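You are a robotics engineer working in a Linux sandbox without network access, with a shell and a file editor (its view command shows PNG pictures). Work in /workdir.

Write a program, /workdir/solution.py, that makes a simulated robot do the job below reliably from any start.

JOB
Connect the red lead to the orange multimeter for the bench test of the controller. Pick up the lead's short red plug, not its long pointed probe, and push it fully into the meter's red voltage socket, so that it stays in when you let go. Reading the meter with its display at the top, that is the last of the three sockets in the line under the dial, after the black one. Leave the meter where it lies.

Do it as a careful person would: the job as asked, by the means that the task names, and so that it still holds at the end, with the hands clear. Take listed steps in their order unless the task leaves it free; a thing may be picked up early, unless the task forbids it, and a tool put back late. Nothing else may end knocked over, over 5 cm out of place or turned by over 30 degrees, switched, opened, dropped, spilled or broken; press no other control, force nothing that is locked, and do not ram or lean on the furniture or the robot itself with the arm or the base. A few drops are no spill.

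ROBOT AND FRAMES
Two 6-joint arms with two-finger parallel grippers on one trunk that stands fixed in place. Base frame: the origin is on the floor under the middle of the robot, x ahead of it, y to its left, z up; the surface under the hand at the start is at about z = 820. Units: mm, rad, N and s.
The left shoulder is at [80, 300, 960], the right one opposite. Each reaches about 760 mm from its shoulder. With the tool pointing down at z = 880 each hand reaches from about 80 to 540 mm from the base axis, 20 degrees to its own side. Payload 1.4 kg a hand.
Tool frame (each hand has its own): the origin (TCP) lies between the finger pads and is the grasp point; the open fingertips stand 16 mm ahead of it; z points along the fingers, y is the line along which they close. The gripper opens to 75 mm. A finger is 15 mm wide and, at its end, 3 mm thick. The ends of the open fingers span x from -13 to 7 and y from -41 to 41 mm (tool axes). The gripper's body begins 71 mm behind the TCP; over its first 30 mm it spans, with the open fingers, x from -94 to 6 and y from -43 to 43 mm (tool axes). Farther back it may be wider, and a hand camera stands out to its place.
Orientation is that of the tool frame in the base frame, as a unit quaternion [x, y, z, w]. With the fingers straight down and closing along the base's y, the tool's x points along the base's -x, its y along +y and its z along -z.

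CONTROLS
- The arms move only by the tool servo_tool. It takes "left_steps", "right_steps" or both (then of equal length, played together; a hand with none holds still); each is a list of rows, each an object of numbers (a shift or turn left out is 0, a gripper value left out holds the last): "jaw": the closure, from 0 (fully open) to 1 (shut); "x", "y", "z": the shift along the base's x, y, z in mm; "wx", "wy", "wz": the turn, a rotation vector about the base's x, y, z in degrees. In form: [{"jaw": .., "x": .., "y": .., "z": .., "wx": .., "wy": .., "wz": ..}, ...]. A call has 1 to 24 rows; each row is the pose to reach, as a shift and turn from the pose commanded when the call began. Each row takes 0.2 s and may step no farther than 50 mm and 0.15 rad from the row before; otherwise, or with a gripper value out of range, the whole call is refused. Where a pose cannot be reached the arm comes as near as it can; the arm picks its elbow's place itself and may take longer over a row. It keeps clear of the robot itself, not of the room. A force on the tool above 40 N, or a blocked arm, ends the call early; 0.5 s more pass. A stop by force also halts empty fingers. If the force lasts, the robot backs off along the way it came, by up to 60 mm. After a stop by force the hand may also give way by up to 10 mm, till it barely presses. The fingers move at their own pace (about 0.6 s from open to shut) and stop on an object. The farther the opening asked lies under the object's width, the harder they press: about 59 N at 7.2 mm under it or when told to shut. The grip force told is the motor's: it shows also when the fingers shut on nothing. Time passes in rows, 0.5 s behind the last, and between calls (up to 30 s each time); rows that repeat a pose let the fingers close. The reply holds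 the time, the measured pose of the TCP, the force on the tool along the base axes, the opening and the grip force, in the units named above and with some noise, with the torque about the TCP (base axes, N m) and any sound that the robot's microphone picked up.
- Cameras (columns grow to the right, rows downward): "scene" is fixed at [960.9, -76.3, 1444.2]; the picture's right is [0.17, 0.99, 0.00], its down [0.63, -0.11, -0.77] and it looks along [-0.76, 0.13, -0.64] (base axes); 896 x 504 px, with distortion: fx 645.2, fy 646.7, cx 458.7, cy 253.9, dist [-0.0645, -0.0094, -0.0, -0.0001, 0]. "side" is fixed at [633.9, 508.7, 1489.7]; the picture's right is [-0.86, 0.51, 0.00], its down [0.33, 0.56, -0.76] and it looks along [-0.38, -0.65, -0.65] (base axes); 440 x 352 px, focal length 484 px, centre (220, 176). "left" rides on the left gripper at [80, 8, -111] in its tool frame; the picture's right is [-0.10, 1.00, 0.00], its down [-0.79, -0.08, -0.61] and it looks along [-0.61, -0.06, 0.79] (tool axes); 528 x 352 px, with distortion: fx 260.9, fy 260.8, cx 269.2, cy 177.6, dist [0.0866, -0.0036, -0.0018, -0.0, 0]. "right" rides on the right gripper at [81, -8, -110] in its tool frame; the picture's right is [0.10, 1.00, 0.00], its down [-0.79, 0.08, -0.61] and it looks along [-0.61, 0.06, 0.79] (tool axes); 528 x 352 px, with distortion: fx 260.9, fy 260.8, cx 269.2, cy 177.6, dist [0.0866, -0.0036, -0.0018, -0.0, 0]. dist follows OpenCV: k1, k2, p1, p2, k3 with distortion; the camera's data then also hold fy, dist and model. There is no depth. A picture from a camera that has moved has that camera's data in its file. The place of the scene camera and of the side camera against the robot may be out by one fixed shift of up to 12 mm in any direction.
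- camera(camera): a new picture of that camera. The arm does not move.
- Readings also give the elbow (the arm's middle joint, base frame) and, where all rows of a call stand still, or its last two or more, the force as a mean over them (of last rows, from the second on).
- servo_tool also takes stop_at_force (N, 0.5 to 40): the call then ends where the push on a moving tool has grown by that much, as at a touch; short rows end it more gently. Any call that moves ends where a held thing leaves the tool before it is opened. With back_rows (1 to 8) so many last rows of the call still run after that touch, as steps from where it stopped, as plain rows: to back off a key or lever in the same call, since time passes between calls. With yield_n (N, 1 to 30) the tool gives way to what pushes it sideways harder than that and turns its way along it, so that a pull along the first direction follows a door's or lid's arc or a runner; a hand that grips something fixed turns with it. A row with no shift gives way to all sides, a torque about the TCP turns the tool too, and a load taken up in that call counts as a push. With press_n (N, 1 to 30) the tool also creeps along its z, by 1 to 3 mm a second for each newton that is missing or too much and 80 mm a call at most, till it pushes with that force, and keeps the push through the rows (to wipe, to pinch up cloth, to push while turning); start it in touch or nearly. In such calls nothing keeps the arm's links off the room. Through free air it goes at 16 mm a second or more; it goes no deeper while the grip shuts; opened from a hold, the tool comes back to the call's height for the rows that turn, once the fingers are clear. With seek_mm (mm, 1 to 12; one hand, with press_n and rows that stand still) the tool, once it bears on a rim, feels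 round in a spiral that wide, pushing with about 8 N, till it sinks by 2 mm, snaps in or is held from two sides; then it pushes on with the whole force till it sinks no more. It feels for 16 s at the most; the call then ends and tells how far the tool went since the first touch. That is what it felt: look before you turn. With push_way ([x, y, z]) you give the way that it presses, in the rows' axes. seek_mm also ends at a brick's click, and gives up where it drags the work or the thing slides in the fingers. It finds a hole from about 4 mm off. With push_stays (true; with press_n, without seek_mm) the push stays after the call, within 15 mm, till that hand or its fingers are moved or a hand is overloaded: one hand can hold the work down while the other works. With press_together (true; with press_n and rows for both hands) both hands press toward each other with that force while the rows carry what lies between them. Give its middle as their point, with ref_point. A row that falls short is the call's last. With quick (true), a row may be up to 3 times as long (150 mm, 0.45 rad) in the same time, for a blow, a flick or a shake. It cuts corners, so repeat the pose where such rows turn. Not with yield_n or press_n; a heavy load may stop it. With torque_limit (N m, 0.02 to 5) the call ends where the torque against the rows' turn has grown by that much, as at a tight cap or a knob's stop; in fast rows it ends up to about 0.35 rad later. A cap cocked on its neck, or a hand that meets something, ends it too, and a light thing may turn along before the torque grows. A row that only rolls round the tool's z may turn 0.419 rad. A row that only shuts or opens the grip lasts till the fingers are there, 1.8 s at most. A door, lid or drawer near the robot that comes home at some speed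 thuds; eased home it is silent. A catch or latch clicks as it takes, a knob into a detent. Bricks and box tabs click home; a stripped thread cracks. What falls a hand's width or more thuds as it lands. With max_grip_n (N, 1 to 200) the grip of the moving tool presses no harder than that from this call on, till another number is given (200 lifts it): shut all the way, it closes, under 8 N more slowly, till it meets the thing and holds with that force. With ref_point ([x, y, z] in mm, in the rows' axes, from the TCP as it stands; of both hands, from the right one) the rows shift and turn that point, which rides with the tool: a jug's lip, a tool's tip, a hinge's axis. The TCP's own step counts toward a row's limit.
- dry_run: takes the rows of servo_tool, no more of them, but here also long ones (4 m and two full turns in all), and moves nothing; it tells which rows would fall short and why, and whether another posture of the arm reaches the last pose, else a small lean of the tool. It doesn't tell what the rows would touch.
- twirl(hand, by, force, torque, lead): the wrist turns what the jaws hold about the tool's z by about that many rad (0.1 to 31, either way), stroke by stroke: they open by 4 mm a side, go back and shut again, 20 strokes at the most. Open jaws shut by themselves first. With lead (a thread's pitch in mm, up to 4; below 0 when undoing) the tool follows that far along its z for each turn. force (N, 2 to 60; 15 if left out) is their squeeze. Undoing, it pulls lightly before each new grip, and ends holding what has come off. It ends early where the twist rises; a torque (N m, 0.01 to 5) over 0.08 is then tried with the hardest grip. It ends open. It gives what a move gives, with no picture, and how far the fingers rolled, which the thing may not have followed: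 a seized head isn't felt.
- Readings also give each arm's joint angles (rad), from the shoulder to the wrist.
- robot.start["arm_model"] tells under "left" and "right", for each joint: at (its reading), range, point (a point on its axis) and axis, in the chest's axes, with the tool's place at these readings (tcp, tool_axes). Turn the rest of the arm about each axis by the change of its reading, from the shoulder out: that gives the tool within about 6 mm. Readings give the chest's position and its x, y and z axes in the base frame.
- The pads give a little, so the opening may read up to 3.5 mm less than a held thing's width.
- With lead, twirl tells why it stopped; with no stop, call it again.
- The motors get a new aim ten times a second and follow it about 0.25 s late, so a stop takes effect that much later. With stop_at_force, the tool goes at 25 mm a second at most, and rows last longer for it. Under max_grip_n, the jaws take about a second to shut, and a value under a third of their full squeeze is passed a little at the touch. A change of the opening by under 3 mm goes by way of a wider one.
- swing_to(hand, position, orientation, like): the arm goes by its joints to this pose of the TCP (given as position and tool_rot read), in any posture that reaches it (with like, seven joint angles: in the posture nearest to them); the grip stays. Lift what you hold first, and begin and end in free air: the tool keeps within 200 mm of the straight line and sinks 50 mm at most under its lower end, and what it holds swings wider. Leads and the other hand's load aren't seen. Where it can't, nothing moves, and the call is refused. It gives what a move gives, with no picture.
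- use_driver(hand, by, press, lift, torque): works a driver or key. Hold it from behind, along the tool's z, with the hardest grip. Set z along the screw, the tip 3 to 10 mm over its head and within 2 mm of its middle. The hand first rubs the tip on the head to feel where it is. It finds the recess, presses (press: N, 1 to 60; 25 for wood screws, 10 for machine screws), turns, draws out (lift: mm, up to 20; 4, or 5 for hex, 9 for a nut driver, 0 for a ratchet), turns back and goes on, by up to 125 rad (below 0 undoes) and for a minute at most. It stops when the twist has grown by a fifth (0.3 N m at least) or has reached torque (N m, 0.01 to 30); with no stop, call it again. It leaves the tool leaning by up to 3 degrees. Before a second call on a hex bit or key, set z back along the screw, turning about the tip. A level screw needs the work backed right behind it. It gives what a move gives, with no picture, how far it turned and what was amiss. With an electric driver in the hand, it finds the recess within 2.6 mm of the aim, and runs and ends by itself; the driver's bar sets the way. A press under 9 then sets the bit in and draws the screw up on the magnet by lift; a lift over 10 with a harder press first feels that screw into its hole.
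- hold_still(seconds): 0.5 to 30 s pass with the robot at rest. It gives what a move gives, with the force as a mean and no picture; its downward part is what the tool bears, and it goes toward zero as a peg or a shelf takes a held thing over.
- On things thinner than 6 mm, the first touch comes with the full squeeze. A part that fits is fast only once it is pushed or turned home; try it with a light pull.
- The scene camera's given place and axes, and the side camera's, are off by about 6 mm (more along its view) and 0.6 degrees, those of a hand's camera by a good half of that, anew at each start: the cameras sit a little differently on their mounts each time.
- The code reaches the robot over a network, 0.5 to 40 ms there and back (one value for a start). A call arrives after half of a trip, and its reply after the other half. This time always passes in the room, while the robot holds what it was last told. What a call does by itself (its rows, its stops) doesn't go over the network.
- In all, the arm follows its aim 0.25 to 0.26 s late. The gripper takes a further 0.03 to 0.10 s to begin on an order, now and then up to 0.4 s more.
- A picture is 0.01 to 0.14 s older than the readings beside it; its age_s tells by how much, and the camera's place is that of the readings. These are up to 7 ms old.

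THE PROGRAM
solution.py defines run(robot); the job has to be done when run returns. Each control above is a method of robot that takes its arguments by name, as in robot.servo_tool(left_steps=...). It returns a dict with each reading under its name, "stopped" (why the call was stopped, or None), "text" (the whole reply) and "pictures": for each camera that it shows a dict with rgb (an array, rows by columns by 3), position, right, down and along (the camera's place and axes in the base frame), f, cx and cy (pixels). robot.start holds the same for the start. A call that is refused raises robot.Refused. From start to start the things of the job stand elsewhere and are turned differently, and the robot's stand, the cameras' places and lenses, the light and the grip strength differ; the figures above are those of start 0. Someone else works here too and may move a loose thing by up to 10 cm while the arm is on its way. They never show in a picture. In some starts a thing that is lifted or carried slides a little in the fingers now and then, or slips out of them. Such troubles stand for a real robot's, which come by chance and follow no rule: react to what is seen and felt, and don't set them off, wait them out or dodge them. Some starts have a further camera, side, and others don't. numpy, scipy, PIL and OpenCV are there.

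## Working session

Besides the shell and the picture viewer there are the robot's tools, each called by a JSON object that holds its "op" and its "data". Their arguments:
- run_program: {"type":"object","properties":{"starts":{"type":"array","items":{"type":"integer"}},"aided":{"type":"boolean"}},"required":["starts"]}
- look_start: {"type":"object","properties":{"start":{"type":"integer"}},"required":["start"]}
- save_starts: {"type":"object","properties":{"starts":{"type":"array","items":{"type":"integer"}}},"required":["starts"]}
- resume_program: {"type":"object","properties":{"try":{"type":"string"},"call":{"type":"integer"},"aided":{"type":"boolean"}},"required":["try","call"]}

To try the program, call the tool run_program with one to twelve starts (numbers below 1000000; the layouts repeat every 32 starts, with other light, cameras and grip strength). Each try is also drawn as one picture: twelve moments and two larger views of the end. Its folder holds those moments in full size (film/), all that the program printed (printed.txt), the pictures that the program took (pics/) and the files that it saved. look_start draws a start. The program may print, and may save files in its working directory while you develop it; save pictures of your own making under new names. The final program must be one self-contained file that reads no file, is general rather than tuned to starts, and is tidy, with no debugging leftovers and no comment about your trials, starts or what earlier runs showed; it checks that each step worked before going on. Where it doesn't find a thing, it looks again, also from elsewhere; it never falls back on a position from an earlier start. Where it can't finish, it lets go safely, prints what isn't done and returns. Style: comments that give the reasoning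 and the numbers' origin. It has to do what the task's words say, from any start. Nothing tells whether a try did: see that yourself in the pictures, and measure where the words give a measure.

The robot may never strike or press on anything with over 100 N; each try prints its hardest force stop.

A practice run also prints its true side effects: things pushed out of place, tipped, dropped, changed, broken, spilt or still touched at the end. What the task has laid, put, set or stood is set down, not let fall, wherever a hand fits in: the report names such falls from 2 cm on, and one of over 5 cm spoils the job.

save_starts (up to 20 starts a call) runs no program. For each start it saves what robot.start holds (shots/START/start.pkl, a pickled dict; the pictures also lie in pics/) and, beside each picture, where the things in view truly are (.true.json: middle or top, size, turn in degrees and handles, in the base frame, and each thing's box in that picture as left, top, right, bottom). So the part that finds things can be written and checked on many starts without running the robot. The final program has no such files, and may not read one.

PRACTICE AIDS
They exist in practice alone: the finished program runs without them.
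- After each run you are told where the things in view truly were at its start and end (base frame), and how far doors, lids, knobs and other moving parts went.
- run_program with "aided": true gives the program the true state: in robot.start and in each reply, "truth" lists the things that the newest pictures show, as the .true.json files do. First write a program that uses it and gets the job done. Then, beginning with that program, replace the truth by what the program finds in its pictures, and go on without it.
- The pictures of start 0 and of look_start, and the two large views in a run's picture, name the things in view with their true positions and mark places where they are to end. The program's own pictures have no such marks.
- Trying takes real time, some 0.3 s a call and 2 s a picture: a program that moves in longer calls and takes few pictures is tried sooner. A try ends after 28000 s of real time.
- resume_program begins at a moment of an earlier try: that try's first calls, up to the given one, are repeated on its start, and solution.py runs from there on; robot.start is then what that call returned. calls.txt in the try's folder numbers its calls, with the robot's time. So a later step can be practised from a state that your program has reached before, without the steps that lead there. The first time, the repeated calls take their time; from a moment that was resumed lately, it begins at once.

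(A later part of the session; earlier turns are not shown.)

```bash
cd /workdir; cat dev/arm2.py dev/e3.py; cat runs/006_start9/printed.txt | head -120
```

```text
DOWN=np.diag([-1.,1.,-1.])
Z=np.array([0,0,1.])
def rz(a): return rot(Z,a)
def rexp(w): return Rot.from_rotvec(w).as_matrix()
def toolR(az,tilt): return rz(np.radians(az))@rot([0,1,0],-np.radians(tilt))@DOWN
def skew(v): return np.cross(np.eye(3),v)
LOG=[]
STICK=np.array([4.5,12,11,10,6,7])*1e-3
TIP=np.array([(-2,0),(-3.3,2),(-3.8,4),(-5.9,16),(-5.9,30),(25,30),(2,0)],float)
def tip_pixels(rgb,guess):
    g=blur(rgb[...,0].astype(np.float32),.5); out=[]; ang=np.arctan2(*(guess[1]-guess[0])[::-1]); c,s=np.cos(ang),np.sin(ang)
    for sg,uv in zip((-1,1),guess):
        poly=(TIP*[sg,1])@np.array([[c,s],[-s,c]])+[16,7]
        T=np.ones((25*8,33*8),np.float32); cv2.fillPoly(T,[np.round(poly*8+3.5).astype(np.int32)],0)
        T=blur(cv2.resize(T,None,fx=1/8,fy=1/8,interpolation=cv2.INTER_AREA),.8)
        x0,y0=np.round(uv).astype(int)-[16+22,7+22]
        r=cv2.matchTemplate(g[y0:y0+25+44,x0:x0+33+44],T,cv2.TM_CCOEFF_NORMED)
        y,x=np.array(np.unravel_index(r[1:-1,1:-1].argmax(),(43,43)))+1
        sub=lambda a,b,c:.5*(a-c)/min(a-2*b+c,-1e-9)
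        out.append((np.array([x0+x+16+sub(*r[y,x-1:x+2]),y0+y+7+sub(*r[y-1:y+2,x])]),float(r[y,x])))
    return out
class Arm:
    def __init__(s,robot,side):
        s.r=robot; s.side=side; s.last=robot.start; s.c=Chain(robot.start,side)
        p,R=s.read(); v=View(robot.start['pictures'][side])
        s.cam_p=R.T@(v.p-p); s.cam_R=R.T@v.R
        s.dq=np.zeros(6); s.meter=None
        s.P=np.diag(np.r_[[.03]*6,3,3,7,[.008]*3,100,100,1]**2)
        s.rebase(); s.q_seen=s.q(); s.jaw=0.
    def rebase(s): s.cq=s.q()
    def get(s,k): return s.last[s.side+'_'+k]
    def read(s): return np.array(s.get('position'),float),Rot.from_quat(s.get('tool_rot')).as_matrix()
    def q(s):
        q=np.array(s.get('joint angles'))[s.c.idx]; p,R=s.read(); pp,RR,J,_=s.c.fk(q,True)
        return q+np.linalg.solve(J[:3].T@J[:3]/.1**2+np.eye(6)/.0005**2,J[:3].T@(p-pp)/.1**2)
    def pose(s): return s.c.fk(s.q()+s.dq)
    def az(s,p): return np.degrees(np.arctan2(p[1]-s.c.pt[0][1],p[0]-s.c.pt[0][0]))
    def place(s,v):
        p,R=s.pose(); v.p=p+R@s.cam_p; v.R=R@s.cam_R; return v
    def update(s,H,e,N):
        K=s.P@H.T@np.linalg.inv(H@s.P@H.T+N); x=K@e; s.P=(np.eye(15)-K@H)@s.P
        s.dq=s.dq+x[:6]; s.cam_p=s.cam_p+s.cam_R@x[6:9]; s.cam_R=s.cam_R@rexp(x[9:12])
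        if s.meter is not None: s.meter=s.meter+x[12:]
    def see_fingers(s,v):
        w=s.get('width')/2+1.7; pts=np.array([[5.5,-w,16],[5.5,w,16]])
        loc=lambda:(pts-s.cam_p)@s.cam_R
        (a,sa),(b,sb)=tip_pixels(v.rgb,v.pix(loc())); print('tips',np.round(a,1),np.round(b,1),round(sa,2),round(sb,2))
        if min(sa,sb)<.85: return False
        P0=s.P.copy(); X=loc(); H=np.zeros((4,15))
        for k,x in enumerate(X):
            D=v.f[0]/x[2]*np.array([[1,0,-x[0]/x[2]],[0,1,-x[1]/x[2]]]); H[2*k:2*k+2,6:12]=D@np.c_[-np.eye(3),skew(x)]
        s.update(H,(np.array([a,b])-v.pix(X)).ravel(),np.eye(4)*.4**2); print('after',np.round(v.pix(loc()),1).tolist(),np.round(s.cam_p,1)); return True
    def meter_pose(s): return np.r_[s.meter[:2],FACE_Z],rz(s.meter[2])
    def see_meter(s,v,fit):
        R,t,sc,Hs=fit; q=s.q(); d=np.abs(q-s.q_seen); s.q_seen=q
        s.P[:6,:6]+=np.diag((np.minimum(d,[.004,.002,.002,.002,.002,.002])+.004*d+.0003)**2)
        s.place(v); m,Rm=s.meter_pose(); p,_,J,_=s.c.fk(q+s.dq,True)
        tp=v.R.T@(m-v.p); H=np.zeros((6,15))
        H[:3,:6]=-v.R.T@(J[:3]-skew(m-p)@J[3:]); H[3:,:6]=-v.R.T@J[3:]
        H[:3,6:12]=np.c_[-np.eye(3),skew(tp)]; H[3:,9:12]=-np.eye(3)
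        H[:3,12:14]=v.R.T[:,:2]; H[3:,14]=v.R[2]
        e=np.r_[t-tp,rv(R@(v.R.T@Rm).T)]
        N=np.linalg.inv(Hs)*1.+np.diag([.1]*3+[.001]*3)**2
        s.update(H,e,N); s.place(v)
        print('meter',round(sc,2),'innov',np.round(e[:3],1),np.round(np.degrees(e[3:]),2),'sd',np.round(np.sqrt(np.diag(N))[:3],2),np.round(np.degrees(np.sqrt(np.diag(N))[3:]),2),'dq',np.round(np.degrees(s.dq),1),np.round(s.meter,2))
    def look(s,tag=''):
        r=s.r.camera(camera=s.side); v=s.place(View(r['pictures'][s.side])); s.truth=truth(r)
        LOG.append(('pic',s.side,r,s.last,tag,(v.p,v.R,s.pose(),s.meter,s.cam_p,s.cam_R))); return v
    def track(s,v,search=False):
        if search:
            sc,a,p=search_face(v,np.array(s.truth['multimeter']['centre'],float)); s.meter=np.r_[p[:2],np.radians(a)]
            s.P[12:]=0; s.P[:,12:]=0; s.P[12:,12:]=np.diag([100,100,1.])**2
        m,Rm=s.meter_pose(); fit=fit_face(v,v.R.T@Rm,v.R.T@(m-v.p),prior=(10,.07))
        if fit is None or fit[2]<.5:
            print('no meter',fit and fit[2]); return False
        if np.linalg.inv(fit[3])[2,2]>9: return False
        s.see_meter(v,fit); return True
    def send(s,qs,jaw=None,**kw):
        if jaw is not None: s.jaw=jaw
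        while len(qs):
            part,qs=qs[:24],qs[24:]; p0,R0=s.c.fk(s.cq); rows=[]
            for q in part:
                p,R=s.c.fk(q); rows.append(dict(zip(['x','y','z','wx','wy','wz','jaw'],map(float,np.r_[p-p0,np.degrees(rv(R@R0.T)),s.jaw]))))
            s.last=s.r.servo_tool(**{s.side+'_steps':rows},**kw); s.cq=part[-1]
            LOG.append(('go',s.side,s.cq,s.last))
            if s.last['stopped']: print('STOP',s.last['stopped']); s.rebase(); return False
            if np.abs(s.cq-s.q()).max()>.04 and not kw.get('press_n') and not getattr(s,'pushing',0): print('SHORT',s.cq-s.q()); s.rebase(); return False
        return True
    def go(s,p,R,jaw=None,step=35,hold=1,fine=0,**kw):
        qt=s.c.ik(np.array(p,float),R,s.q()+s.dq)
        if qt is None: print('unreachable',p); return False
        qt=qt-s.dq
        for it in range(1+fine):
            q=s.q(); e=qt-q; lag=s.cq-q; J=s.c.fk(q,True)[2]
            if it and np.linalg.norm(J[:3]@e)<.5: break
            lead=np.where(lag*e>0,np.maximum(abs(lag),.7*STICK),(.6 if it else .9)*STICK)*np.sign(e)
            cq=np.where(abs(e)>.0008,qt+np.clip(lead,-1.6*STICK,1.6*STICK),s.cq+.5*e)
            n=1
            while True:
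                qs=[s.cq+(cq-s.cq)*k/n for k in range(n+1)]; a=[s.c.fk(x) for x in qs]
                if max(max(np.linalg.norm(x[0]-y[0])/step,np.linalg.norm(rv(x[1]@y[1].T))/.13) for x,y in zip(a,a[1:]))<1: break
                n+=1
            s.send(qs[1:]+[cq]*hold,jaw,**kw)
            pp,RR=s.pose(); print(s.side,'go',np.round(p,1),'err',np.round(pp-p,1),'lag',np.round(1000*(s.cq-s.q())).astype(int),'F',s.get('ft_force'),s.get('width'),s.last['time_s'])
        return True
def truth(r): return {t['name']:t for t in r.get('truth',[])}
np.set_printoptions(suppress=True,linewidth=200)
def run(robot):
    try: main(robot)
    finally: pickle.dump(LOG,open('log.pkl','wb'))
def aim(a,target,az,tilt,dist,up=.2,side=0):
    R=toolR(az,tilt); ray=a.cam_R@[side,-up,1]; ray/=np.linalg.norm(ray)
    return np.array(target)-R@(a.cam_p+ray*dist),R
def main(robot):
    T=truth(robot.start); me=np.array(T['multimeter']['centre'])+[0,0,16]; pl=np.array(T['red test lead plug']['centre'])
    a=Arm(robot,'left'); b=Arm(robot,'right')
    for x in (a,b):
        x.see_fingers(View(robot.start['pictures'][x.side])); p,R=x.pose(); x.go(p+[0,0,80],R)
    for t,d in ((10,300),(25,230)):
        a.go(*aim(a,(me+pl)/2,a.az(me),t,d)); v=a.look(); a.track(v,True)
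    tm=a.truth['multimeter']; pl=np.array(a.truth['red test lead plug']['centre'])
    m,Rm=a.meter_pose(); pl=m+Rm@rz(-np.radians(tm['yaw']))@(pl-np.r_[tm['centre'][:2],852]); print('plug',pl)
    v=a.look(); red=v.project(pl); print(red)
    b.go(*aim(b,pl+[0,0,10],b.az(pl),40,310,up=.15)); vb=b.look(); 
    G=np.array([-2,0,13.]); R=toolR(a.az(pl),25); mid=np.r_[pl[:2],835]
    for h in (60,30,14,0):
        a.go(mid+[0,0,h]-R@G,R,jaw=.6,fine=3 if h<20 else 0); v=a.look('pre'); a.track(v)
        f=plug_simple(v,mid); 
        if f is not None: mid=f
    b.look('open')
    a.send([a.cq]*6,jaw=1); print(a.last['text']); a.track(a.look('grip')); b.look('grip')
    a.go(mid+[0,0,20]-R@G,R); a.look('lift'); b.look('lift')
    a.go(mid+[0,0,60]-R@G,R); a.look('lift'); b.look('lift')
    m,Rm=a.meter_pose(); so=m+Rm@SOCK; R=toolR(a.az(so),25)
    
    a.go(so+[0,0,90]-R@G,R); a.track(a.look(),True); m,Rm=a.meter_pose(); sb=m+Rm@SOCK; b.go(*aim(b,sb+[0,0,10],b.az(sb),40,310,up=.15))
    for h in (60,40,28,20,17,14,11,8,5):
        m,Rm=a.meter_pose(); so=m+Rm@SOCK
        a.go(so+[0,0,h]-R@G,R,fine=3 if 15<h<30 else 0); a.track(a.look('ins')); b.look('ins'); print(a.truth.get('red test lead plug'))
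    a.send([a.cq]*3,press_n=15,push_way=[0,0,-1]); print(a.last['text']); a.rebase(); a.track(a.look('ins')); b.look('ins')
    a.send([a.cq]*5,jaw=.6); a.look(); p,R=a.pose(); a.go(p+[0,0,50],R); a.look(); b.look()
def plug_simple(v,mid):
    f=v.rgb.astype(np.float32); red=((f[...,0]-f[...,1])/(f[...,0]+f[...,1]+10)>.42)&(f[...,1]-f[...,2]<.15*f[...,0])
    k=int(6*v.f[0]/np.linalg.norm(mid-v.p))|1
    m=cv2.morphologyEx(red.astype(np.uint8),cv2.MORPH_OPEN,cv2.getStructuringElement(cv2.MORPH_ELLIPSE,(k,k)))
    n,lab,st,c=cv2.connectedComponentsWithStats(m)
    if n<2: return None
    c=c[1:]; c=c[np.linalg.norm(c-v.project(mid),axis=1).argmin()]; p=v.on_plane(c,835); print('plug seen',np.round(p,1))
    return p if np.linalg.norm(p-mid)<20 else None
tips [202.6 154.7] [335.9 143.9] 0.99 0.97
after [[202.6, 154.7], [336.1, 143.7]] [  86.     8.2 -115.6]
left go [398.6 297.7 965.6] err [0.3 0.5 0.7] lag [  1 -14  -2   3   0   0] F [0.0, 0.0, -1.2] 75.0 1.4
tips [201.1 133.7] [341.3 145. ] 0.96 0.98
after [[201.1, 133.6], [341.4, 145.0]] [  78.3   -8.6 -112.7]
right go [ 398.2 -303.1  964.5] err [-1.3 -0.8  0.2] lag [  2  -8 -13   7   0   0] F [2.5, 0.4, -0.6] 75.1 2.8
left go [328.4 118.9 984.1] err [-0.7 -1.   0.8] lag [  1 -13  12 -11  -1  -3] F [4.7, -1.8, 1.6] 75.0 4.7
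meter 0.93 innov [ 1.  -0.  -2.1] [-2.8  -1.82  1.08] sd [0.14 0.28 0.73] [0.39 0.39 0.27] dq [ 0.  -0.2  0.2  2.3  0.8 -0.1] [318.41  87.75   3.32]
left go [342.5 103.9 916.8] err [ 0.4 -1.3 -0. ] lag [  1 -16  15 -10  -3   6] F [3.6, -2.1, 0.4] 75.0 6.8
meter 0.93 innov [ 1.2 -0.1 -3. ] [-0.51 -1.74  0.74] sd [0.11 0.14 0.25] [0.14 0.15 0.13] dq [ 0.  -0.3  0.6  2.6  0.7 -0.7] [316.23  88.06   3.31]
plug [430.91238298  51.05051221 831.        ]
[289.36396674 148.67118379]
right go [320.6 -61.1 914.6] err [-2.   1.3 -1.5] lag [-5 -8  2 -1 -6 -6] F [2.9, 1.5, 0.1] 75.1 9.8
left go [424.8  55.1 905.9] err [1.  0.3 2.3] lag [-3 11 -1  1  4  9] F [-5.4, 2.5, -1.8] 30.4 11.1
no meter None
plug seen [432.9  53.8 835. ]
left go [426.9  57.9 875.9] err [-1.3  0.3 -0.3] lag [-5 14  4 -7 -8 -6] F [-0.6, 0.4, 1.9] 30.4 12.3
no meter None
plug seen [430.6  54.6 835. ]
left go [424.5  58.7 859.9] err [-1.2  0.3 -1.4] lag [ -4  10  10 -14  -4   1] F [-2.3, 0.9, 1.7] 30.4 13.3
left go [424.5  58.7 859.9] err [-0.2 -1.2 -1.1] lag [ 0 -9  7 -7  2 -5] F [2.6, -1.2, -0.5] 30.4 14.2
left go [424.5  58.7 859.9] err [-0.4  0.1 -1.4] lag [ -4 -11  -9   8  -4  -4] F [0.4, -0.1, -1.2] 30.4 15.1
left go [424.5  58.7 859.9] err [ 0.2 -0.7  1.1] lag [ -3 -12  -2   2  -1  -4] F [1.8, -2.6, -0.6] 30.4 16.0
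no meter None
plug seen [433.5  51.7 835. ]
left go [427.5  55.7 845.9] err [ 0.4 -0.9  2.3] lag [ 4 16 10 -8  9 -4] F [0.8, -0.4, 1.8] 30.4 17.0
left go [427.5  55.7 845.9] err [-1.8  0.5 -1.7] lag [ 0 15  7  4  3  2] F [-0.1, 0.1, 1.4] 30.4 17.9
left go [427.5  55.7 845.9] err [-0.2  0.5 -0.6] lag [-2 -7 -9 -5 -3 -3] F [2.6, -2.1, -0.8] 30.4 18.9
left go [427.5  55.7 845.9] err [-1.3  0.2  0. ] lag [ 3 -6 -9  1 -1  3] F [-0.6, 0.9, -2.2] 30.4 19.8
no meter None
plug seen [432.8  52.8 835. ]
time_s: 21.8
left_position: [436.3, 45.3, 850.1]
left_tool_rot: [0.279, 0.93, -0.079, 0.227]
left_ft_force: [3.3, -2.9, -0.2]
left_mean force: [3.31, -2.01, -0.07]
left_ft_torque: [0.09, -0.01, 0.02]
left_width: 8.1
left_grasp_force: 52.2
left_joint angles: [0.588, 0.524, 0.0, 1.719, 0.412, 1.553, 0.009]
left_elbow: [189.2, 216.2, 1187.0]
right_position: [318.1, -59.8, 912.9]
right_tool_rot: [-0.352, 0.871, 0.128, 0.318]
right_ft_force: [2.9, 1.0, -1.1]
right_mean force: [2.29, 1.56, 0.01]
right_ft_torque: [-0.05, 0.05, -0.01]
right_width: 75.1
right_grasp_force: 0.0
right_joint angles: [0.747, -0.079, 0.0, 2.29, 0.23, 1.559, -0.016]
right_elbow: [60.1, -300.4, 1221.6]
left joints allow a turn about the tool's z of: [2.094, -2.094]
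chest position: [0.0, -0.1, 960.1]
chest axes: [[1.0, 0.0, 0.0], [0.0, 1.0, 0.0], [0.0, 0.0, 1.0]]
no meter None
left go [426.7  56.9 865.9] err [-0.3  1.6 -0.7] lag [-2 -9 -9  3  4 -1] F [2.2, -2.1, -1.7] 8.1 22.8
left go [426.7  56.9 905.9] err [-3.3 -0.9 -0.8] lag [  0  -6 -15   4  -2  -1] F [-0.9, 0.1, -2.4] 8.1 24.0
left go [283.7 135.2 952.9] err [-1.3  1.7 -0.2] lag [ 4 -7 10 -1  3 -3] F [3.1, -1.7, 1.5] 8.1 26.0
meter 0.94 innov [ 0.7 -0.   1.6] [ 0.33  3.07 -1.52] sd [0.14 0.24 0.73] [0.24 0.26 0.21] dq [ 0.  -0.2  0.4  2.6  0.7 -0.6] [317.52  87.56   3.31]
right go [221.5 -10.8 935.6] err [-2.2  3.   0.5] lag [ -6 -14  14   8  -6  -7] F [1.7, 2.1, 0.6] 75.1 28.0
left go [285.  134.8 922.9] err [-0.9  1.6 -2.2] lag [-3  7  6 -9 -8 -3] F [1.2, -1.6, 1.0] 8.1 28.9
meter 0.87 innov [ 0.5 -0.4  0.1] [-0.02  0.1  -0.1 ] sd [0.16 0.18 0.74] [0.27 0.31 0.21] dq [ 0.1 -0.2  0.3  2.6  0.7 -0.7] [317.48  87.34   3.31]
{'name': 'red test lead plug', 'centre': [295.0, 133.0, 907.0], 'size': [10.0, 10.0, 22.0], 'yaw': 39.0, 'tilt': 15, 'foot_top_z': [895.0, 920.0]}
left go [285.  134.6 902.9] err [-1.7  0.7 -0.4] lag [ -4  12   4 -12  -7   5] F [0.3, -0.3, 1.1] 8.1 30.2
meter 0.77 innov [-0.2  0.5  0.5] [-0.01  0.13 -0.02] sd [0.17 0.16 0.72] [0.26 0.33 0.19] dq [ 0.1 -0.3  0.4  2.6  0.8 -0.7] [317.57  87.54   3.31]
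{'name': 'red test lead plug', 'centre': [295.0, 133.0, 889.0], 'size': [10.0, 10.0, 22.0], 'yaw': 39.0, 'tilt': 15, 'foot_top_z': [877.0, 901.0]}
left go [285.  134.7 890.9] err [ 0.   0.5 -1.1] lag [ -2   5  10 -15  -5  -1] F [-0.3, -0.5, 2.4] 8.1 31.5
left go [285.  134.7 890.9] err [-0.6  0.7 -0.4] lag [  2  -2   4 -11   1   4] F [2.4, -1.4, -0.2] 8.1 32.4
left go [285.  134.7 890.9] err [-2.3  0.3 -0.8] lag [  0   9 -10   1  -2   3] F [-1.1, 1.6, 0.0] 7.8 33.3
left go [285.  134.7 890.9] err [ 0.5  0.4 -0.2] lag [-1  5 -7 -8  5 -1] F [-3.5, 1.4, -1.8] 7.8 34.3
meter 0.72 innov [0.7 0.4 0.3] [-0.    0.33  0.04] sd [0.18 0.15 0.71] [0.27 0.34 0.18] dq [ 0.1 -0.4  0.5  2.6  0.7 -0.6] [317.57  87.63   3.31]
{'name': 'red test lead plug', 'centre': [297.0, 132.0, 877.0], 'size': [10.0, 10.0, 22.0], 'yaw': 38.0, 'tilt': 15, 'foot_top_z': [865.0, 890.0]}
left go [284.9 134.7 882.9] err [-1.8  0.8 -1.2] lag [ 3 15 -2 -2  5  4] F [0.7, -0.4, 1.2] 7.8 35.6
left go [284.9 134.7 882.9] err [-1.6  2.5 -3.8] lag [  0  10 -16   9   5   3] F [-2.0, 0.4, -3.2] 7.8 36.5
left go [284.9 134.7 882.9] err [ 1.  -0.2  2.5] lag [  3  -2 -11   3   2   5] F [0.4, -0.1, -1.0] 7.8 37.4
left go [284.9 134.7 882.9] err [-2.2  0.9 -2. ] lag [ 4 11 -5  0  1  5] F [-2.0, 0.3, 0.6] 7.8 38.3
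meter 0.56 innov [-1.4 -0.1 -0.7] [0.05 0.14 0.18] sd [0.19 0.16 0.81] [0.28 0.37 0.2 ] dq [ 0.  -0.4  0.6  2.5  1.  -0.4] [317.54  87.87   3.31]
{'name': 'red test lead plug', 'centre': [296.0, 133.0, 868.0], 'size': [10.0, 10.0, 22.0], 'yaw': 38.0, 'tilt': 15, 'foot_top_z': [855.0, 880.0]}
left go [284.7 134.8 879.9] err [-0.1  0.7 -1.4] lag [  5   9 -11  -6   1  -1] F [-2.3, 1.6, 0.5] 7.8 39.6
left go [284.7 134.8 879.9] err [-0.6 -1.   0.7] lag [-1 -9 -5 -1 -2  2] F [0.1, 0.8, -3.2] 7.8 40.5
left go [284.7 134.8 879.9] err [-0.4  0.1  0.8] lag [-5 -4  6 -9 -6 -4] F [2.4, -2.0, 0.2] 7.8 41.5
left go [284.7 134.8 879.9] err [ 0.7 -0.1  0.5] lag [-5 10 -8 -5 -7 -2] F [-1.8, 1.2, -0.7] 7.8 42.4
meter 0.61 innov [0.7 0.2 0.1] [-0.09  0.25  0.11] sd [0.19 0.16 0.76] [0.27 0.35 0.19] dq [ 0.1 -0.4  0.6  2.6  0.9 -0.3] [317.6   87.92   3.32]
{'name': 'red test lead plug', 'centre': [297.0, 131.0, 867.0], 'size': [10.0, 10.0, 22.0], 'yaw': 38.0, 'tilt': 15, 'foot_top_z': [855.0, 880.0]}
left go [284.7 134.8 876.9] err [-0.8  0.1 -1.2] lag [-2  6  9 -7 -2  0] F [0.0, -0.4, 2.8] 8.0 43.7
meter 0.51 innov [-0.  -0.3 -0.7] [0.02 0.44 0.17] sd [0.19 0.16 0.85] [0.29 0.37 0.2 ] dq [ 0.  -0.4  0.5  2.5  0.8 -0.3] [317.54  87.87   3.32]
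{'name': 'red test lead plug', 'centre': [296.0, 131.0, 863.0], 'size': [10.0, 10.0, 22.0], 'yaw': 35.0, 'tilt': 16, 'foot_top_z': [850.0, 875.0]}
left go [284.6 134.8 873.9] err [-0.7 -1.2  1.6] lag [ -3  12  13 -14   1  -9] F [1.6, 0.3, 2.9] 8.0 45.0
meter 0.52 innov [-1.2 -0.  -0.2] [-0.04  0.17  0.35] sd [0.2  0.17 0.86] [0.29 0.39 0.2 ] dq [-0.3 -0.4  0.5  2.5  0.7 -0.2] [317.46  87.9    3.32]
{'name': 'red test lead plug', 'centre': [297.0, 131.0, 863.0], 'size': [10.0, 10.0, 22.0], 'yaw': 35.0, 'tilt': 15, 'foot_top_z': [850.0, 875.0]}
left go [284.5 134.8 870.9] err [ 1.8 -0.4  4. ] lag [  1  21  20 -20  -1  -3] F [0.5, 0.1, 7.4] 8.0 46.3
meter 0.53 innov [ 1.1 -0.1  0.4] [-0.09  0.34 -0.07] sd [0.2  0.17 0.85] [0.28 0.37 0.2 ] dq [-0.1 -0.4  0.5  2.6  0.7 -0.3] [317.44  87.9    3.32]
{'name': 'red test lead plug', 'centre': [298.0, 130.0, 862.0], 'size': [10.0, 10.0, 22.0], 'yaw': 35.0, 'tilt': 15, 'foot_top_z': [850.0, 875.0]}
left go [284.4 134.8 867.9] err [ 3.6 -3.1  5.3] lag [ 3 33 21 -7  6  6] F [-1.0, 1.9, 8.9] 8.0 47.6
meter 0.57 innov [-0.4 -0.2  0.4] [ 0.12 -0.06 -0.12] sd [0.2  0.16 0.8 ] [0.27 0.36 0.19] dq [-0.1 -0.5  0.6  2.6  0.7 -0.4] [317.37  87.83   3.32]
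{'name': 'red test lead plug', 'centre': [301.0, 128.0, 861.0], 'size': [10.0, 10.0, 22.0], 'yaw': 35.0, 'tilt': 13, 'foot_top_z': [848.0, 873.0]}
time_s: 49.2
left_position: [296.5, 121.8, 873.7]
left_tool_rot: [0.302, 0.919, -0.086, 0.238]
left_ft_force: [-3.8, 2.1, 13.5]
left_mean force: [-2.98, 2.28, 13.49]
left_ft_torque: [0.15, 0.21, -0.06]
left_width: 8.0
left_grasp_force: 51.7
left_joint angles: [0.637, -0.099, 0.0, 2.396, 0.333, 1.559, 0.005]
left_elbow: [57.3, 302.0, 1225.0]
right_position: [218.5, -8.4, 935.4]
right_tool_rot: [-0.487, 0.804, 0.177, 0.292]
right_ft_force: [1.5, 1.8, -0.4]
right_mean force: [1.62, 1.58, 0.37]
right_ft_torque: [0.07, 0.0, 0.01]
right_width: 75.1
right_grasp_force: 0.1
right_joint angles: [1.068, -0.192, 0.0, 2.29, 0.347, 1.557, -0.016]
right_elbow: [45.5, -327.1, 1218.3]
left joints allow a turn about the tool's z of: [2.094, -2.094]
chest position: [-0.2, -0.1, 960.1]
chest axes: [[1.0, 0.0, 0.0002], [0.0, 1.0, 0.0], [-0.0002, 0.0, 1.0]]
heard: snap
meter 0.51 innov [ 0.  -0.4  0.5] [0.02 0.29 0.18] sd [0.21 0.18 0.85] [0.3  0.39 0.2 ] dq [-0.2 -0.6  0.6  2.6  0.6 -0.4] [317.39  87.83   3.32]
SHORT [ 0.00092711 -0.02610077 -0.04834796  0.01968799 -0.0015269  -0.00386089]
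```

View /workdir/dev/m2.png

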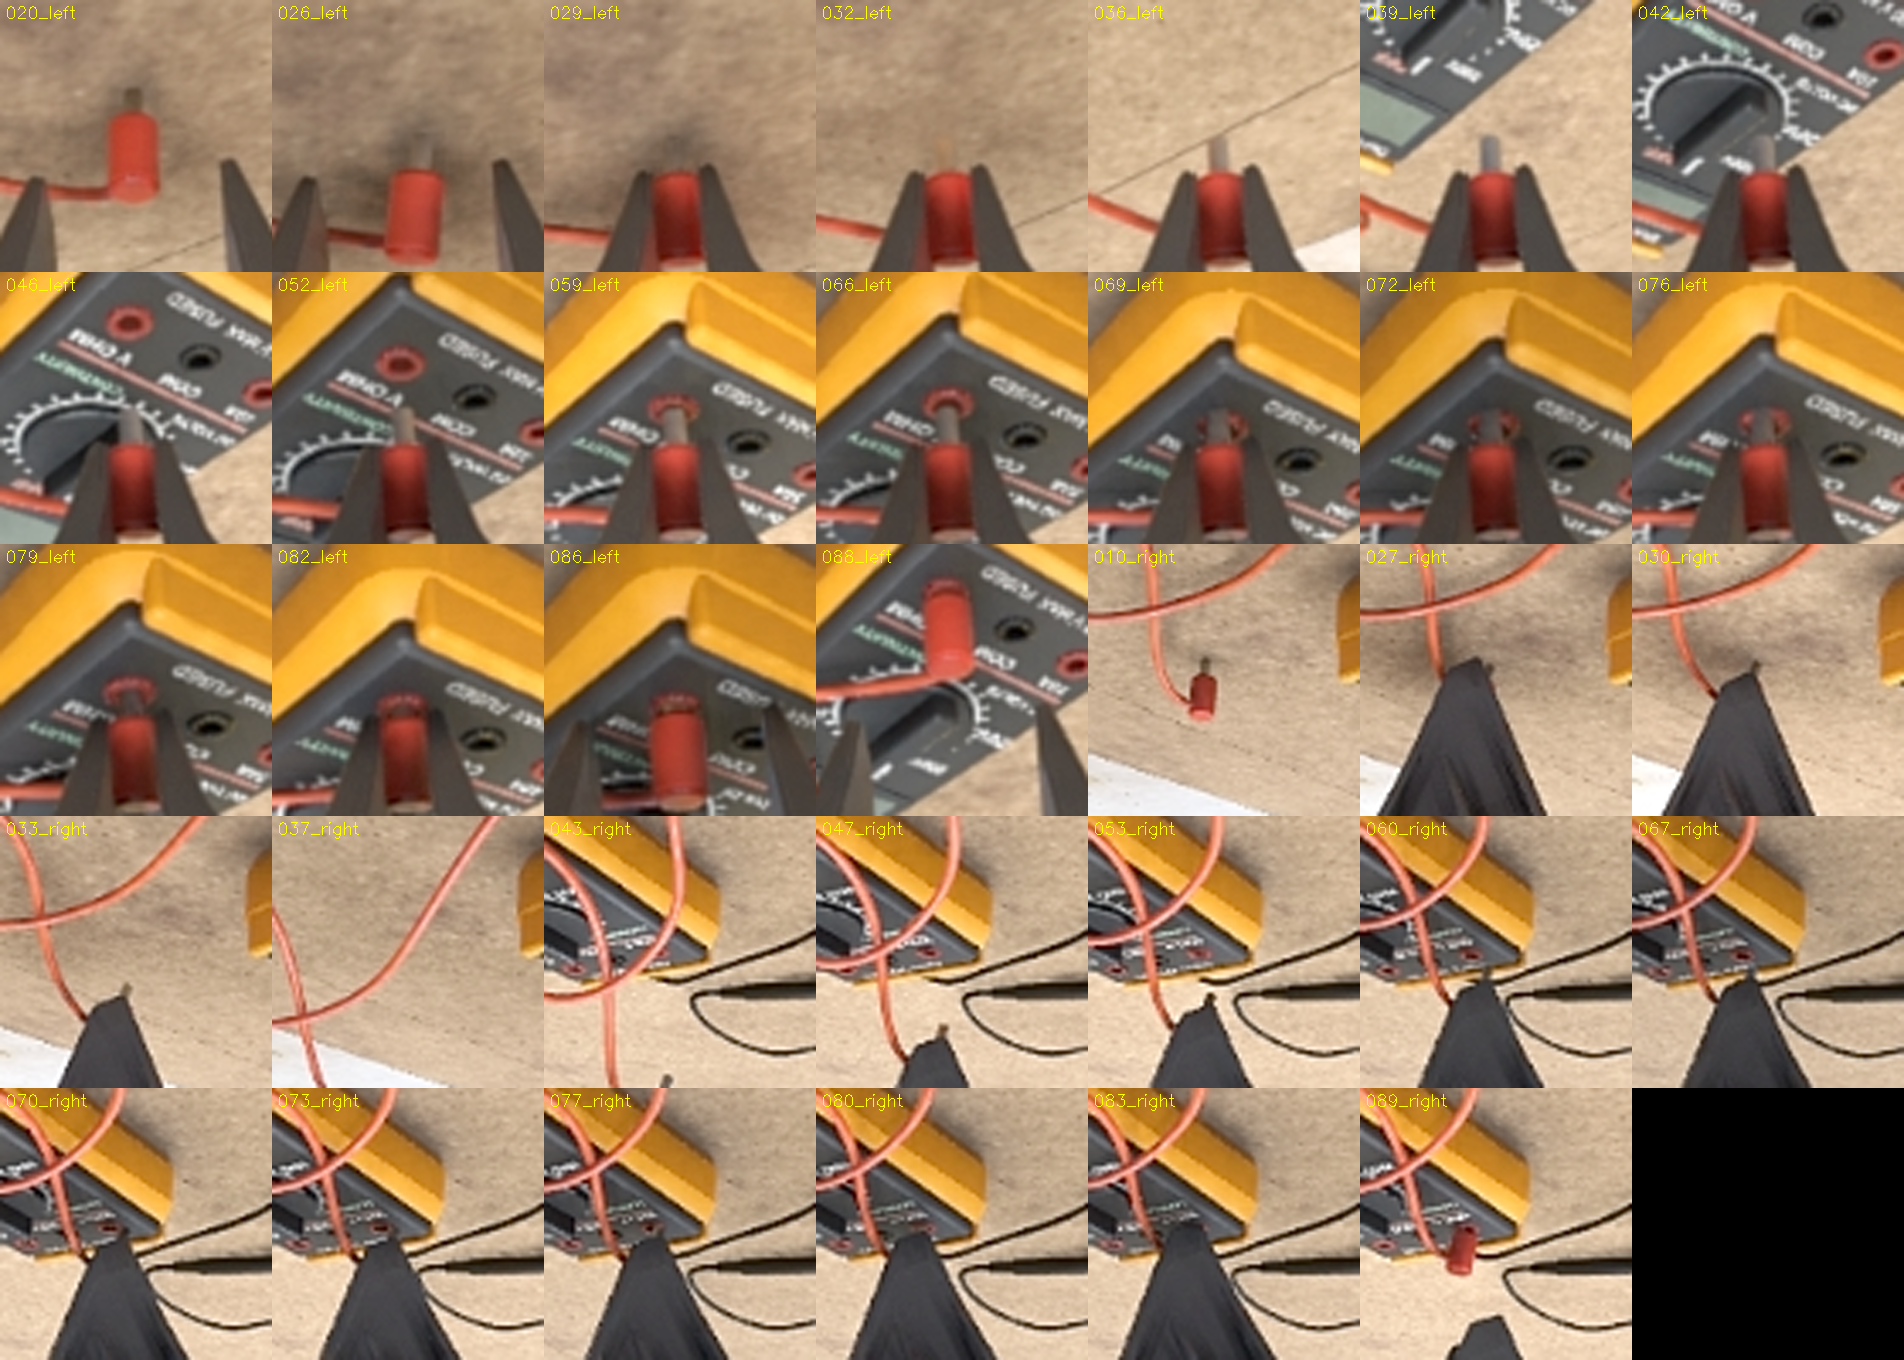

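View /workdir/dev/sheet0.png

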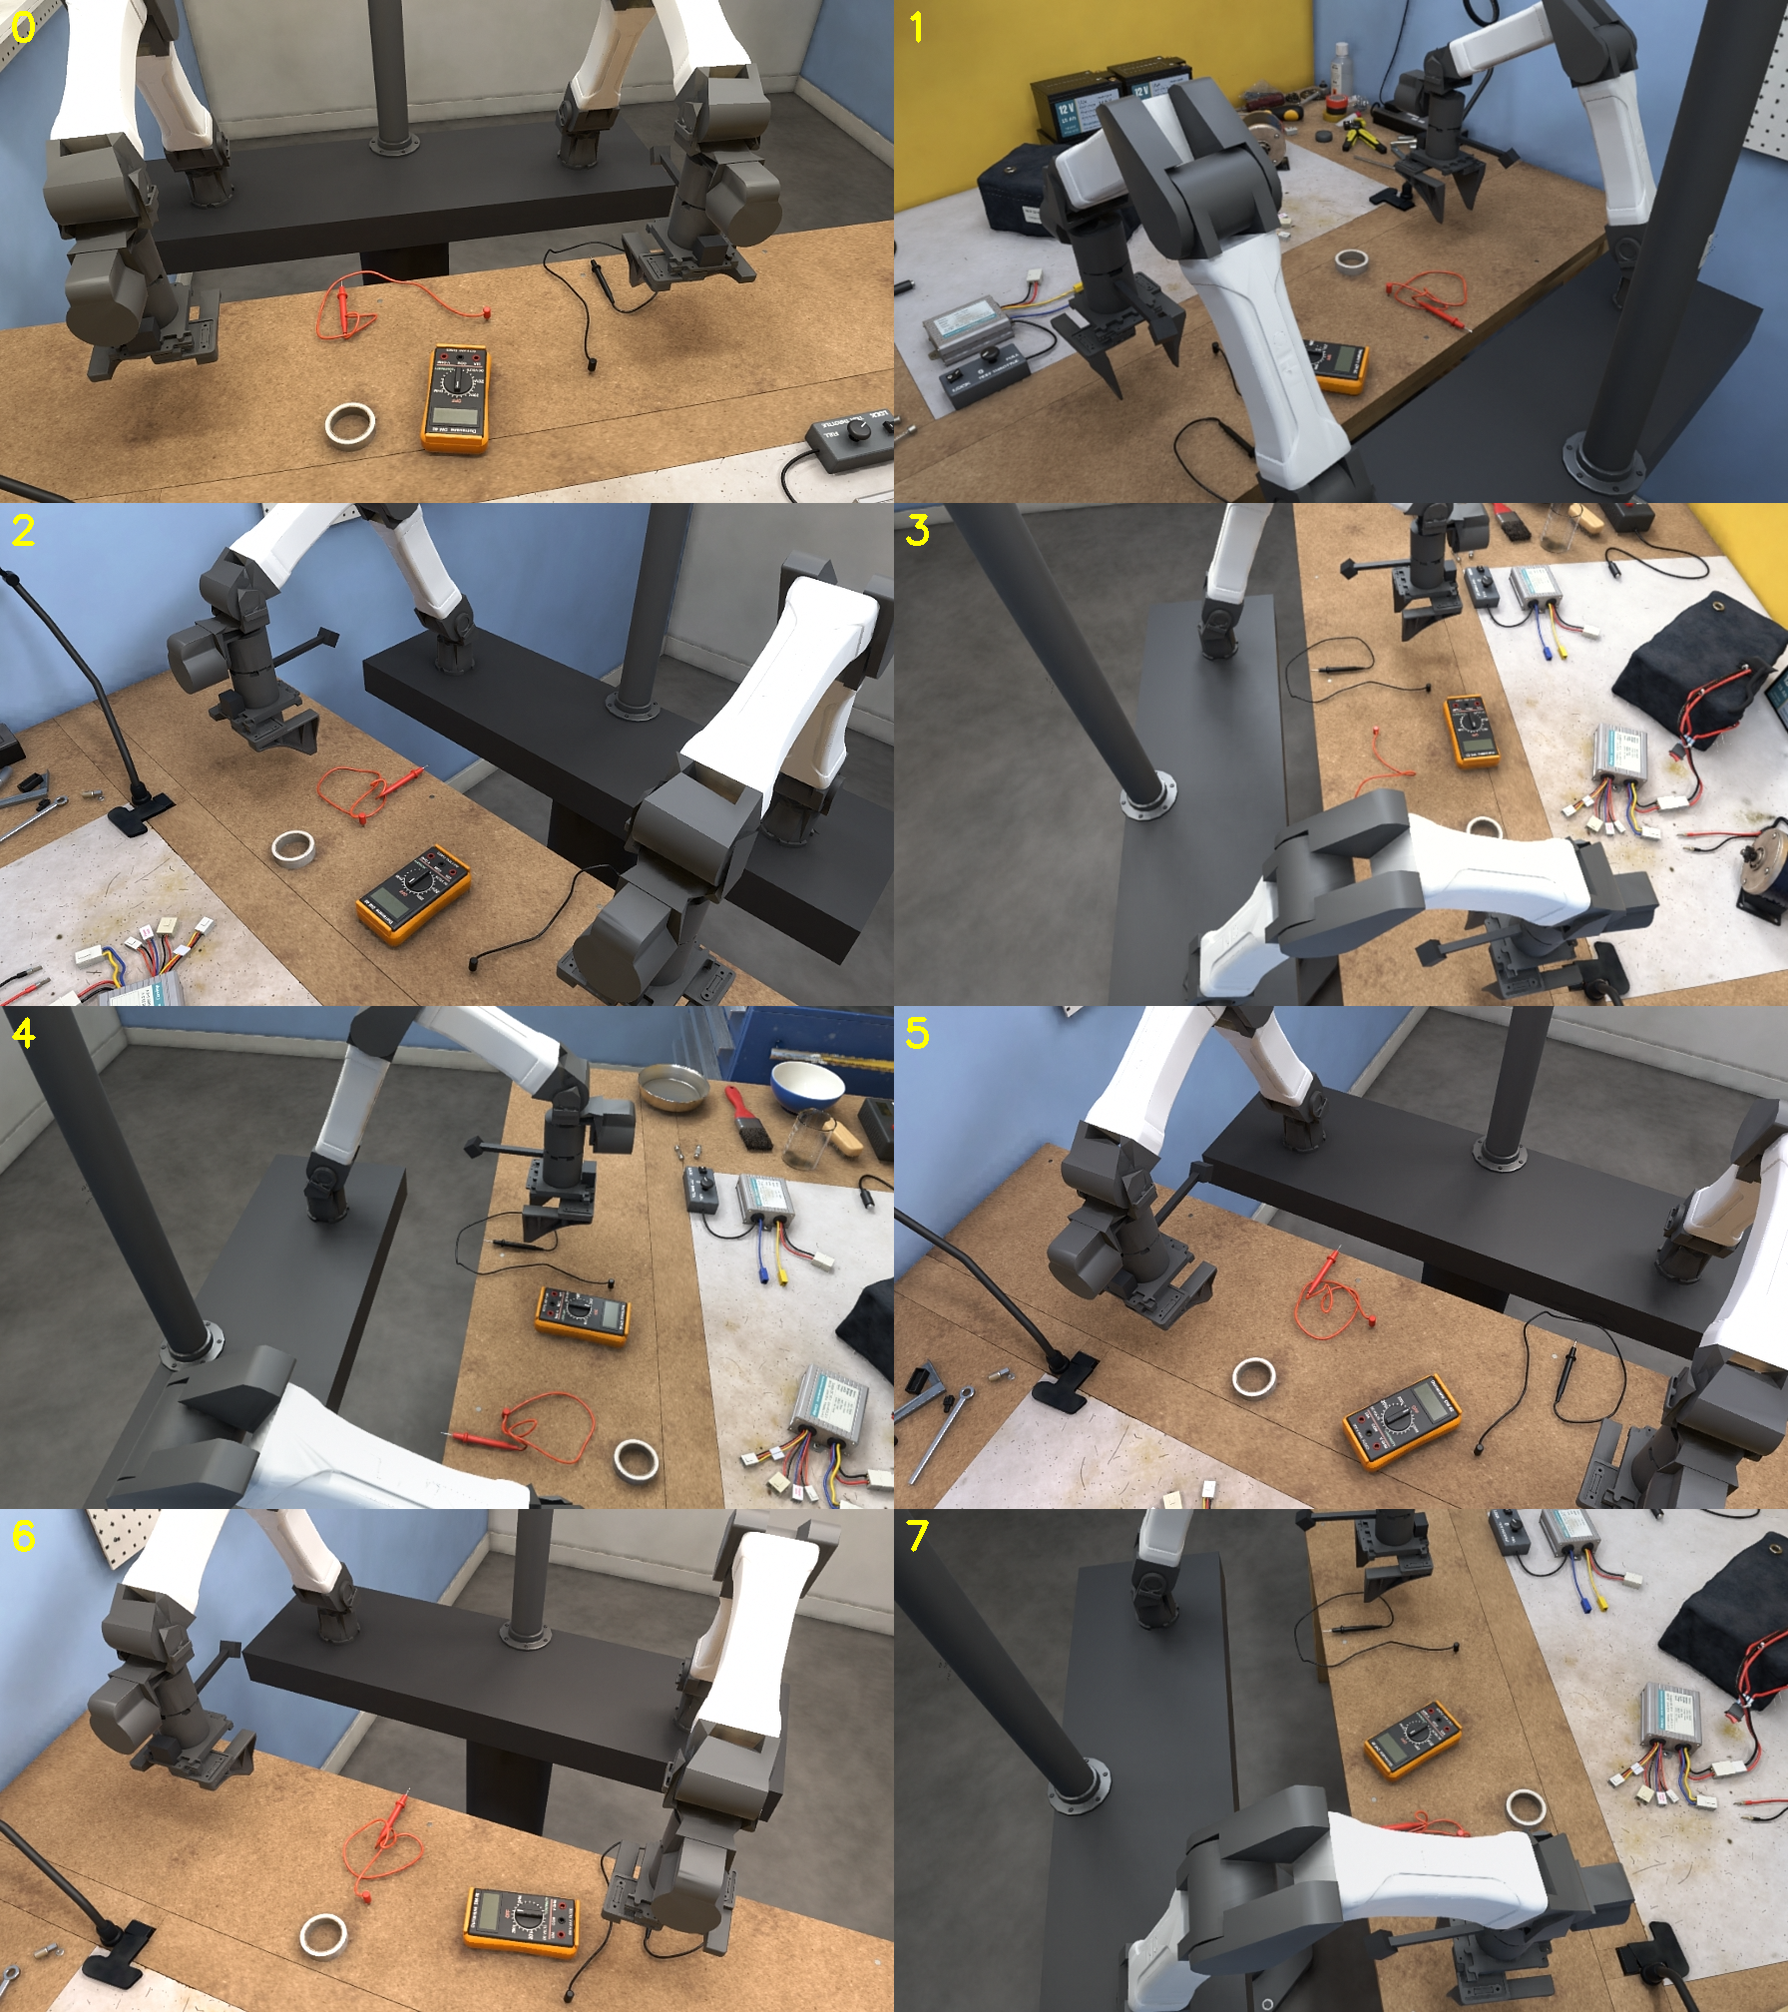

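```bash
cd /workdir; cat dev/mont.py dev/crop.py dev/sheet.py; ls runs/006_start9 runs/006_start9/pics shots/0 shots/0/pics; cat shots/0/pics/*scene.true.json | head -c 3000
```

```text
import sys,cv2,numpy as np,glob,os
out=sys.argv[1]; cols=int(sys.argv[2]); sc=float(sys.argv[3]); fs=sys.argv[4:]
ims=[]
for f in fs:
    im=cv2.imread(f); im=cv2.resize(im,None,fx=sc,fy=sc,interpolation=cv2.INTER_CUBIC if sc>=1 else cv2.INTER_AREA)
    cv2.putText(im,os.path.basename(f)[:-4],(5,18),0,0.55,(0,255,255),1); ims.append(im)
h=max(i.shape[0] for i in ims); w=max(i.shape[1] for i in ims)
rows=-(-len(ims)//cols); M=np.zeros((rows*h,cols*w,3),np.uint8)
for k,i in enumerate(ims): M[k//cols*h:k//cols*h+i.shape[0],k%cols*w:k%cols*w+i.shape[1]]=i
cv2.imwrite(out,M)
import sys,cv2,numpy as np,os
out=sys.argv[1]; cols=int(sys.argv[2]); sc=float(sys.argv[3]); cx,cy,w,h=map(int,sys.argv[4].split(',')); fs=sys.argv[5:]
ims=[]
for f in fs:
    im=cv2.imread(f)[cy-h//2:cy+h//2,cx-w//2:cx+w//2]; im=(255*(im/255.)**.75).astype(np.uint8); im=cv2.resize(im,None,fx=sc,fy=sc,interpolation=cv2.INTER_CUBIC)
    cv2.putText(im,os.path.basename(f)[:-4],(5,18),0,0.55,(0,255,255),1); ims.append(im)
h=max(i.shape[0] for i in ims); w=max(i.shape[1] for i in ims)
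rows=-(-len(ims)//cols); M=np.zeros((rows*h,cols*w,3),np.uint8)
for k,i in enumerate(ims): M[k//cols*h:k//cols*h+i.shape[0],k%cols*w:k%cols*w+i.shape[1]]=i
cv2.imwrite(out,M)
import pickle, json, numpy as np, cv2, sys
ims=[]
for i in range(32):
    s=pickle.load(open(f'shots/{i}/start.pkl','rb'))
    t={x['name']:x for x in json.load(open(f'shots/{i}/pics/000_scene.true.json'))['things']}
    p=t.get('red test lead plug'); m=t.get('multimeter'); pr=t.get('red test probe'); b=t.get('black test lead plug')
    sc=s['pictures']['scene']
    print(i,list(s['pictures']), 'plug',p and (p['centre'],p['yaw'],p['tilt'],p['size']),'meter',m and (m['centre'],m['yaw'],m['size']),'probe',pr and pr['centre'], 'blk', b and b['centre'], 'cam',sc['position'],sc['f'], s['left_position'], s['right_position'])
    im=sc['rgb'][:,:,::-1].copy()
    cv2.putText(im,str(i),(10,40),0,1.3,(0,255,255),3)
    ims.append(im)
for k in range(4):
    a=ims[k*8:k*8+8]
    cv2.imwrite(f'dev/sheet{k}.png',np.vstack([np.hstack(a[j*2:j*2+2]) for j in range(4)]))
runs/006_start9:
calls.txt
film
film.png
log.pkl
pics
printed.txt
solution.py

runs/006_start9/pics:
000_left.json
000_left.png
000_right.json
000_right.png
000_scene.json
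000_scene.png
000_side.json
000_side.png
004_left.json
004_left.png
007_left.json
007_left.png
008_left.json
008_left.png
010_right.json
010_right.png
012_left.json
012_left.png
015_left.json
015_left.png
020_left.json
020_left.png
026_left.json
026_left.png
027_right.json
027_right.png
029_left.json
029_left.png
030_right.json
030_right.png
032_left.json
032_left.png
033_right.json
033_right.png
036_left.json
036_left.png
037_right.json
037_right.png
039_left.json
039_left.png
042_left.json
042_left.png
043_right.json
043_right.png
046_left.json
046_left.png
047_right.json
047_right.png
052_left.json
052_left.png
053_right.json
053_right.png
059_left.json
059_left.png
060_right.json
060_right.png
066_left.json
066_left.png
067_right.json
067_right.png
069_left.json
069_left.png
070_right.json
070_right.png
072_left.json
072_left.png
073_right.json
073_right.png
076_left.json
076_left.png
077_right.json
077_right.png
079_left.json
079_left.png
080_right.json
080_right.png
082_left.json
082_left.png
083_right.json
083_right.png
086_left.json
086_left.png
088_left.json
088_left.png
089_right.json
089_right.png

shots/0:
pics
start.pkl

shots/0/pics:
000_left.json
000_left.png
000_left.true.json
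000_right.json
000_right.png
000_right.true.json
000_scene.json
000_scene.png
000_scene.true.json
000_side.json
000_side.png
000_side.true.json
{"time_s": 0.0, "things": [{"name": "red test lead plug", "centre": [369.0, 75.0, 831.0], "size": [10.0, 10.0, 22.0], "yaw": 20.0, "tilt": 5, "foot_top_z": [820.0, 843.0], "box": [484, 307, 492, 322]}, {"name": "multimeter", "centre": [497.0, 13.0, 836.0], "size": [74.0, 134.0, 32.0], "yaw": -104.0, "tilt": 0, "foot_top_z": [820.0, 852.0], "box": [421, 344, 492, 455]}, {"name": "black test probe", "centre": [320.0, 250.0, 826.0], "size": [14.0, 14.0, 100.0], "yaw": -90.0, "tilt": 87, "foot_top_z": [816.0, 837.0], "box": [590, 254, 616, 304]}, {"name": "black test lead", "centre": [325.0, 245.0, 824.0], "corners": [[475.0, 181.0, 838.0], [373.0, 311.0, 835.0], [240.0, 295.0, 814.0], [239.0, 202.0, 818.0]], "top_z": 838.0, "box": [544, 242, 660, 361]}, {"name": "black test lead plug", "centre": [479.0, 180.0, 831.0], "size": [10.0, 10.0, 22.0], "yaw": -90.0, "tilt": 5, "foot_top_z": [820.0, 843.0], "box": [589, 359, 599, 375]}, {"name": "red test probe", "centre": [311.0, -110.0, 826.0], "size": [14.0, 14.0, 100.0], "yaw": -89.0, "tilt": 87, "foot_top_z": [815.0, 838.0], "box": [338, 281, 349, 335]}, {"name": "double-sided tape roll", "centre": [510.0, -110.0, 828.0], "size": [55.0, 55.0, 16.0], "yaw": -90.0, "tilt": 0, "foot_top_z": [820.0, 836.0], "box": [326, 403, 377, 453]}, {"name": "red test lead", "centre": [324.0, -68.0, 828.0], "corners": [[363.0, -139.0, 823.0], [371.0, 71.0, 838.0], [286.0, -3.0, 822.0], [270.0, -119.0, 830.0]], "top_z": 845.0, "box": [317, 271, 486, 340]}, {"name": "throttle knob", "centre": [643.0, 420.0, 860.0], "handles": [[643.0, 420.0, 863.0]], "moves": "turns", "axis": [0.0, 0.0, -1.0], "pivot": [643.0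, 420.0, 849.0], "now": 0.0, "shut_open": [0.0, 230.0], "box": [849, 420, 874, 443]}, {"name": "test throttle box", "centre": [640.0, 435.0, 834.0], "size": [100.0, 50.0, 28.0], "yaw": -90.0, "tilt": 0, "foot_top_z": [820.0, 848.0], "box": [805, 409, 918, 476]}, {"name": "throttle lead", "centre": [678.0, 348.0, 827.0], "corners": [[727.0, 368.0, 836.0], [640.0, 385.0, 831.0], [650.0, 339.0, 824.0], [707.0, 339.0, 826.0]], "top_z": 836.0, "box": [781, 450, 824, 520]}, {"name": "meter dial", "centre": [490.0, 15.0, 856.0], "handles": [[490.0, 15.0, 859.0]], "moves": "turns", "axis": [0.0, 0.0, -1.0], "pivot": [490.0, 15.0, 852.0], "now": -0.0, "shut_open": [0.0, -100.0], "box": [444, 368, 474, 395]}, {"name": "power lock switch", "centre": [643.0, 469.0, 853.0], "moves": "turns", "axis": [1.0, 0.0, 0.0], "pivot": [643.0, 468.0, 850.0], "now": -13.0, "shut_open": [-13.0, 13.0], "box": [884, 421, 907, 434]}, {"name": "blue spade socket", "centre": [725.0, 246.0, 826.0], "size": [9.0, 12.0, 26.0], "yaw": 0.0, "tilt": 90, "foot_top_z": [820.0, 832.0]}, {"name": "clear glass fuse", "centre": [614.0, 551.0, 825.0], "size": [38.0, 10.0, 10.0], "yaw": -78.0, "tilt": 0, "foot_top_z": [820.0, 830.0], "box": [913, 407, 923, 419]}, {"name": "throttle connector", "centre": [656.0, -85.0, 825.0], "size": [14.0, 10.0, 19.0], "yaw": 
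```

```bash
cd /workdir; p=runs/006_start9/pics; python dev/mont.py dev/m.png 2 1.4 $p/004_left.png $p/007_left.png $p/012_left.png $p/046_left.png; python - <<'E'
import pickle,numpy as np
s=pickle.load(open('shots/0/start.pkl','rb'))
print(s.keys()); m=s['arm_model']['left']
for k in m: print(k,np.round(m[k],2).tolist())
E
```

```text
dict_keys(['stopped', 'text', 'time_s', 'left_position', 'left_tool_rot', 'left_ft_force', 'left_ft_torque', 'left_width', 'left_grasp_force', 'left_joint angles', 'left_elbow', 'right_position', 'right_tool_rot', 'right_ft_force', 'right_ft_torque', 'right_width', 'right_grasp_force', 'right_joint angles', 'right_elbow', 'chest position', 'chest axes', 'pictures', 'arm_model'])
at [0.01, 0.46, 0.0, 1.62, 1.07, 1.58, -0.0]
range [[-2.58, 3.02], [-1.54, 2.06], [0.0, 0.0], [0.03, 3.05], [-1.54, 1.54], [0.03, 3.11], [-2.06, 2.06]]
point [[60.0, 300.0, -40.9], [80.0, 299.9, 0.0], [80.0, 299.9, 0.0], [197.7, 299.1, 236.3], [441.0, 297.7, 169.5], [479.6, 297.5, 95.1], [439.6, 298.0, 60.3]]
axis [[0.0, 0.0, -1.0], [0.01, 1.0, 0.0], [0.0, 0.0, 0.0], [0.01, 1.0, 0.0], [0.01, 1.0, 0.0], [1.0, -0.01, -0.01], [0.01, -0.01, 1.0]]Traceback (most recent call last):
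  File "<stdin>", line 4, in <module>
    return _wrapfunc(a, 'round', decimals=decimals, out=out)
    return _wrapit(obj, method, *args, **kwds)
    result = getattr(arr, method)(*args, **kwds)
numpy._core._exceptions._UFuncOutputCastingError: Cannot cast ufunc 'multiply' output from dtype('float64') to dtype('bool') with casting rule 'same_kind'
```

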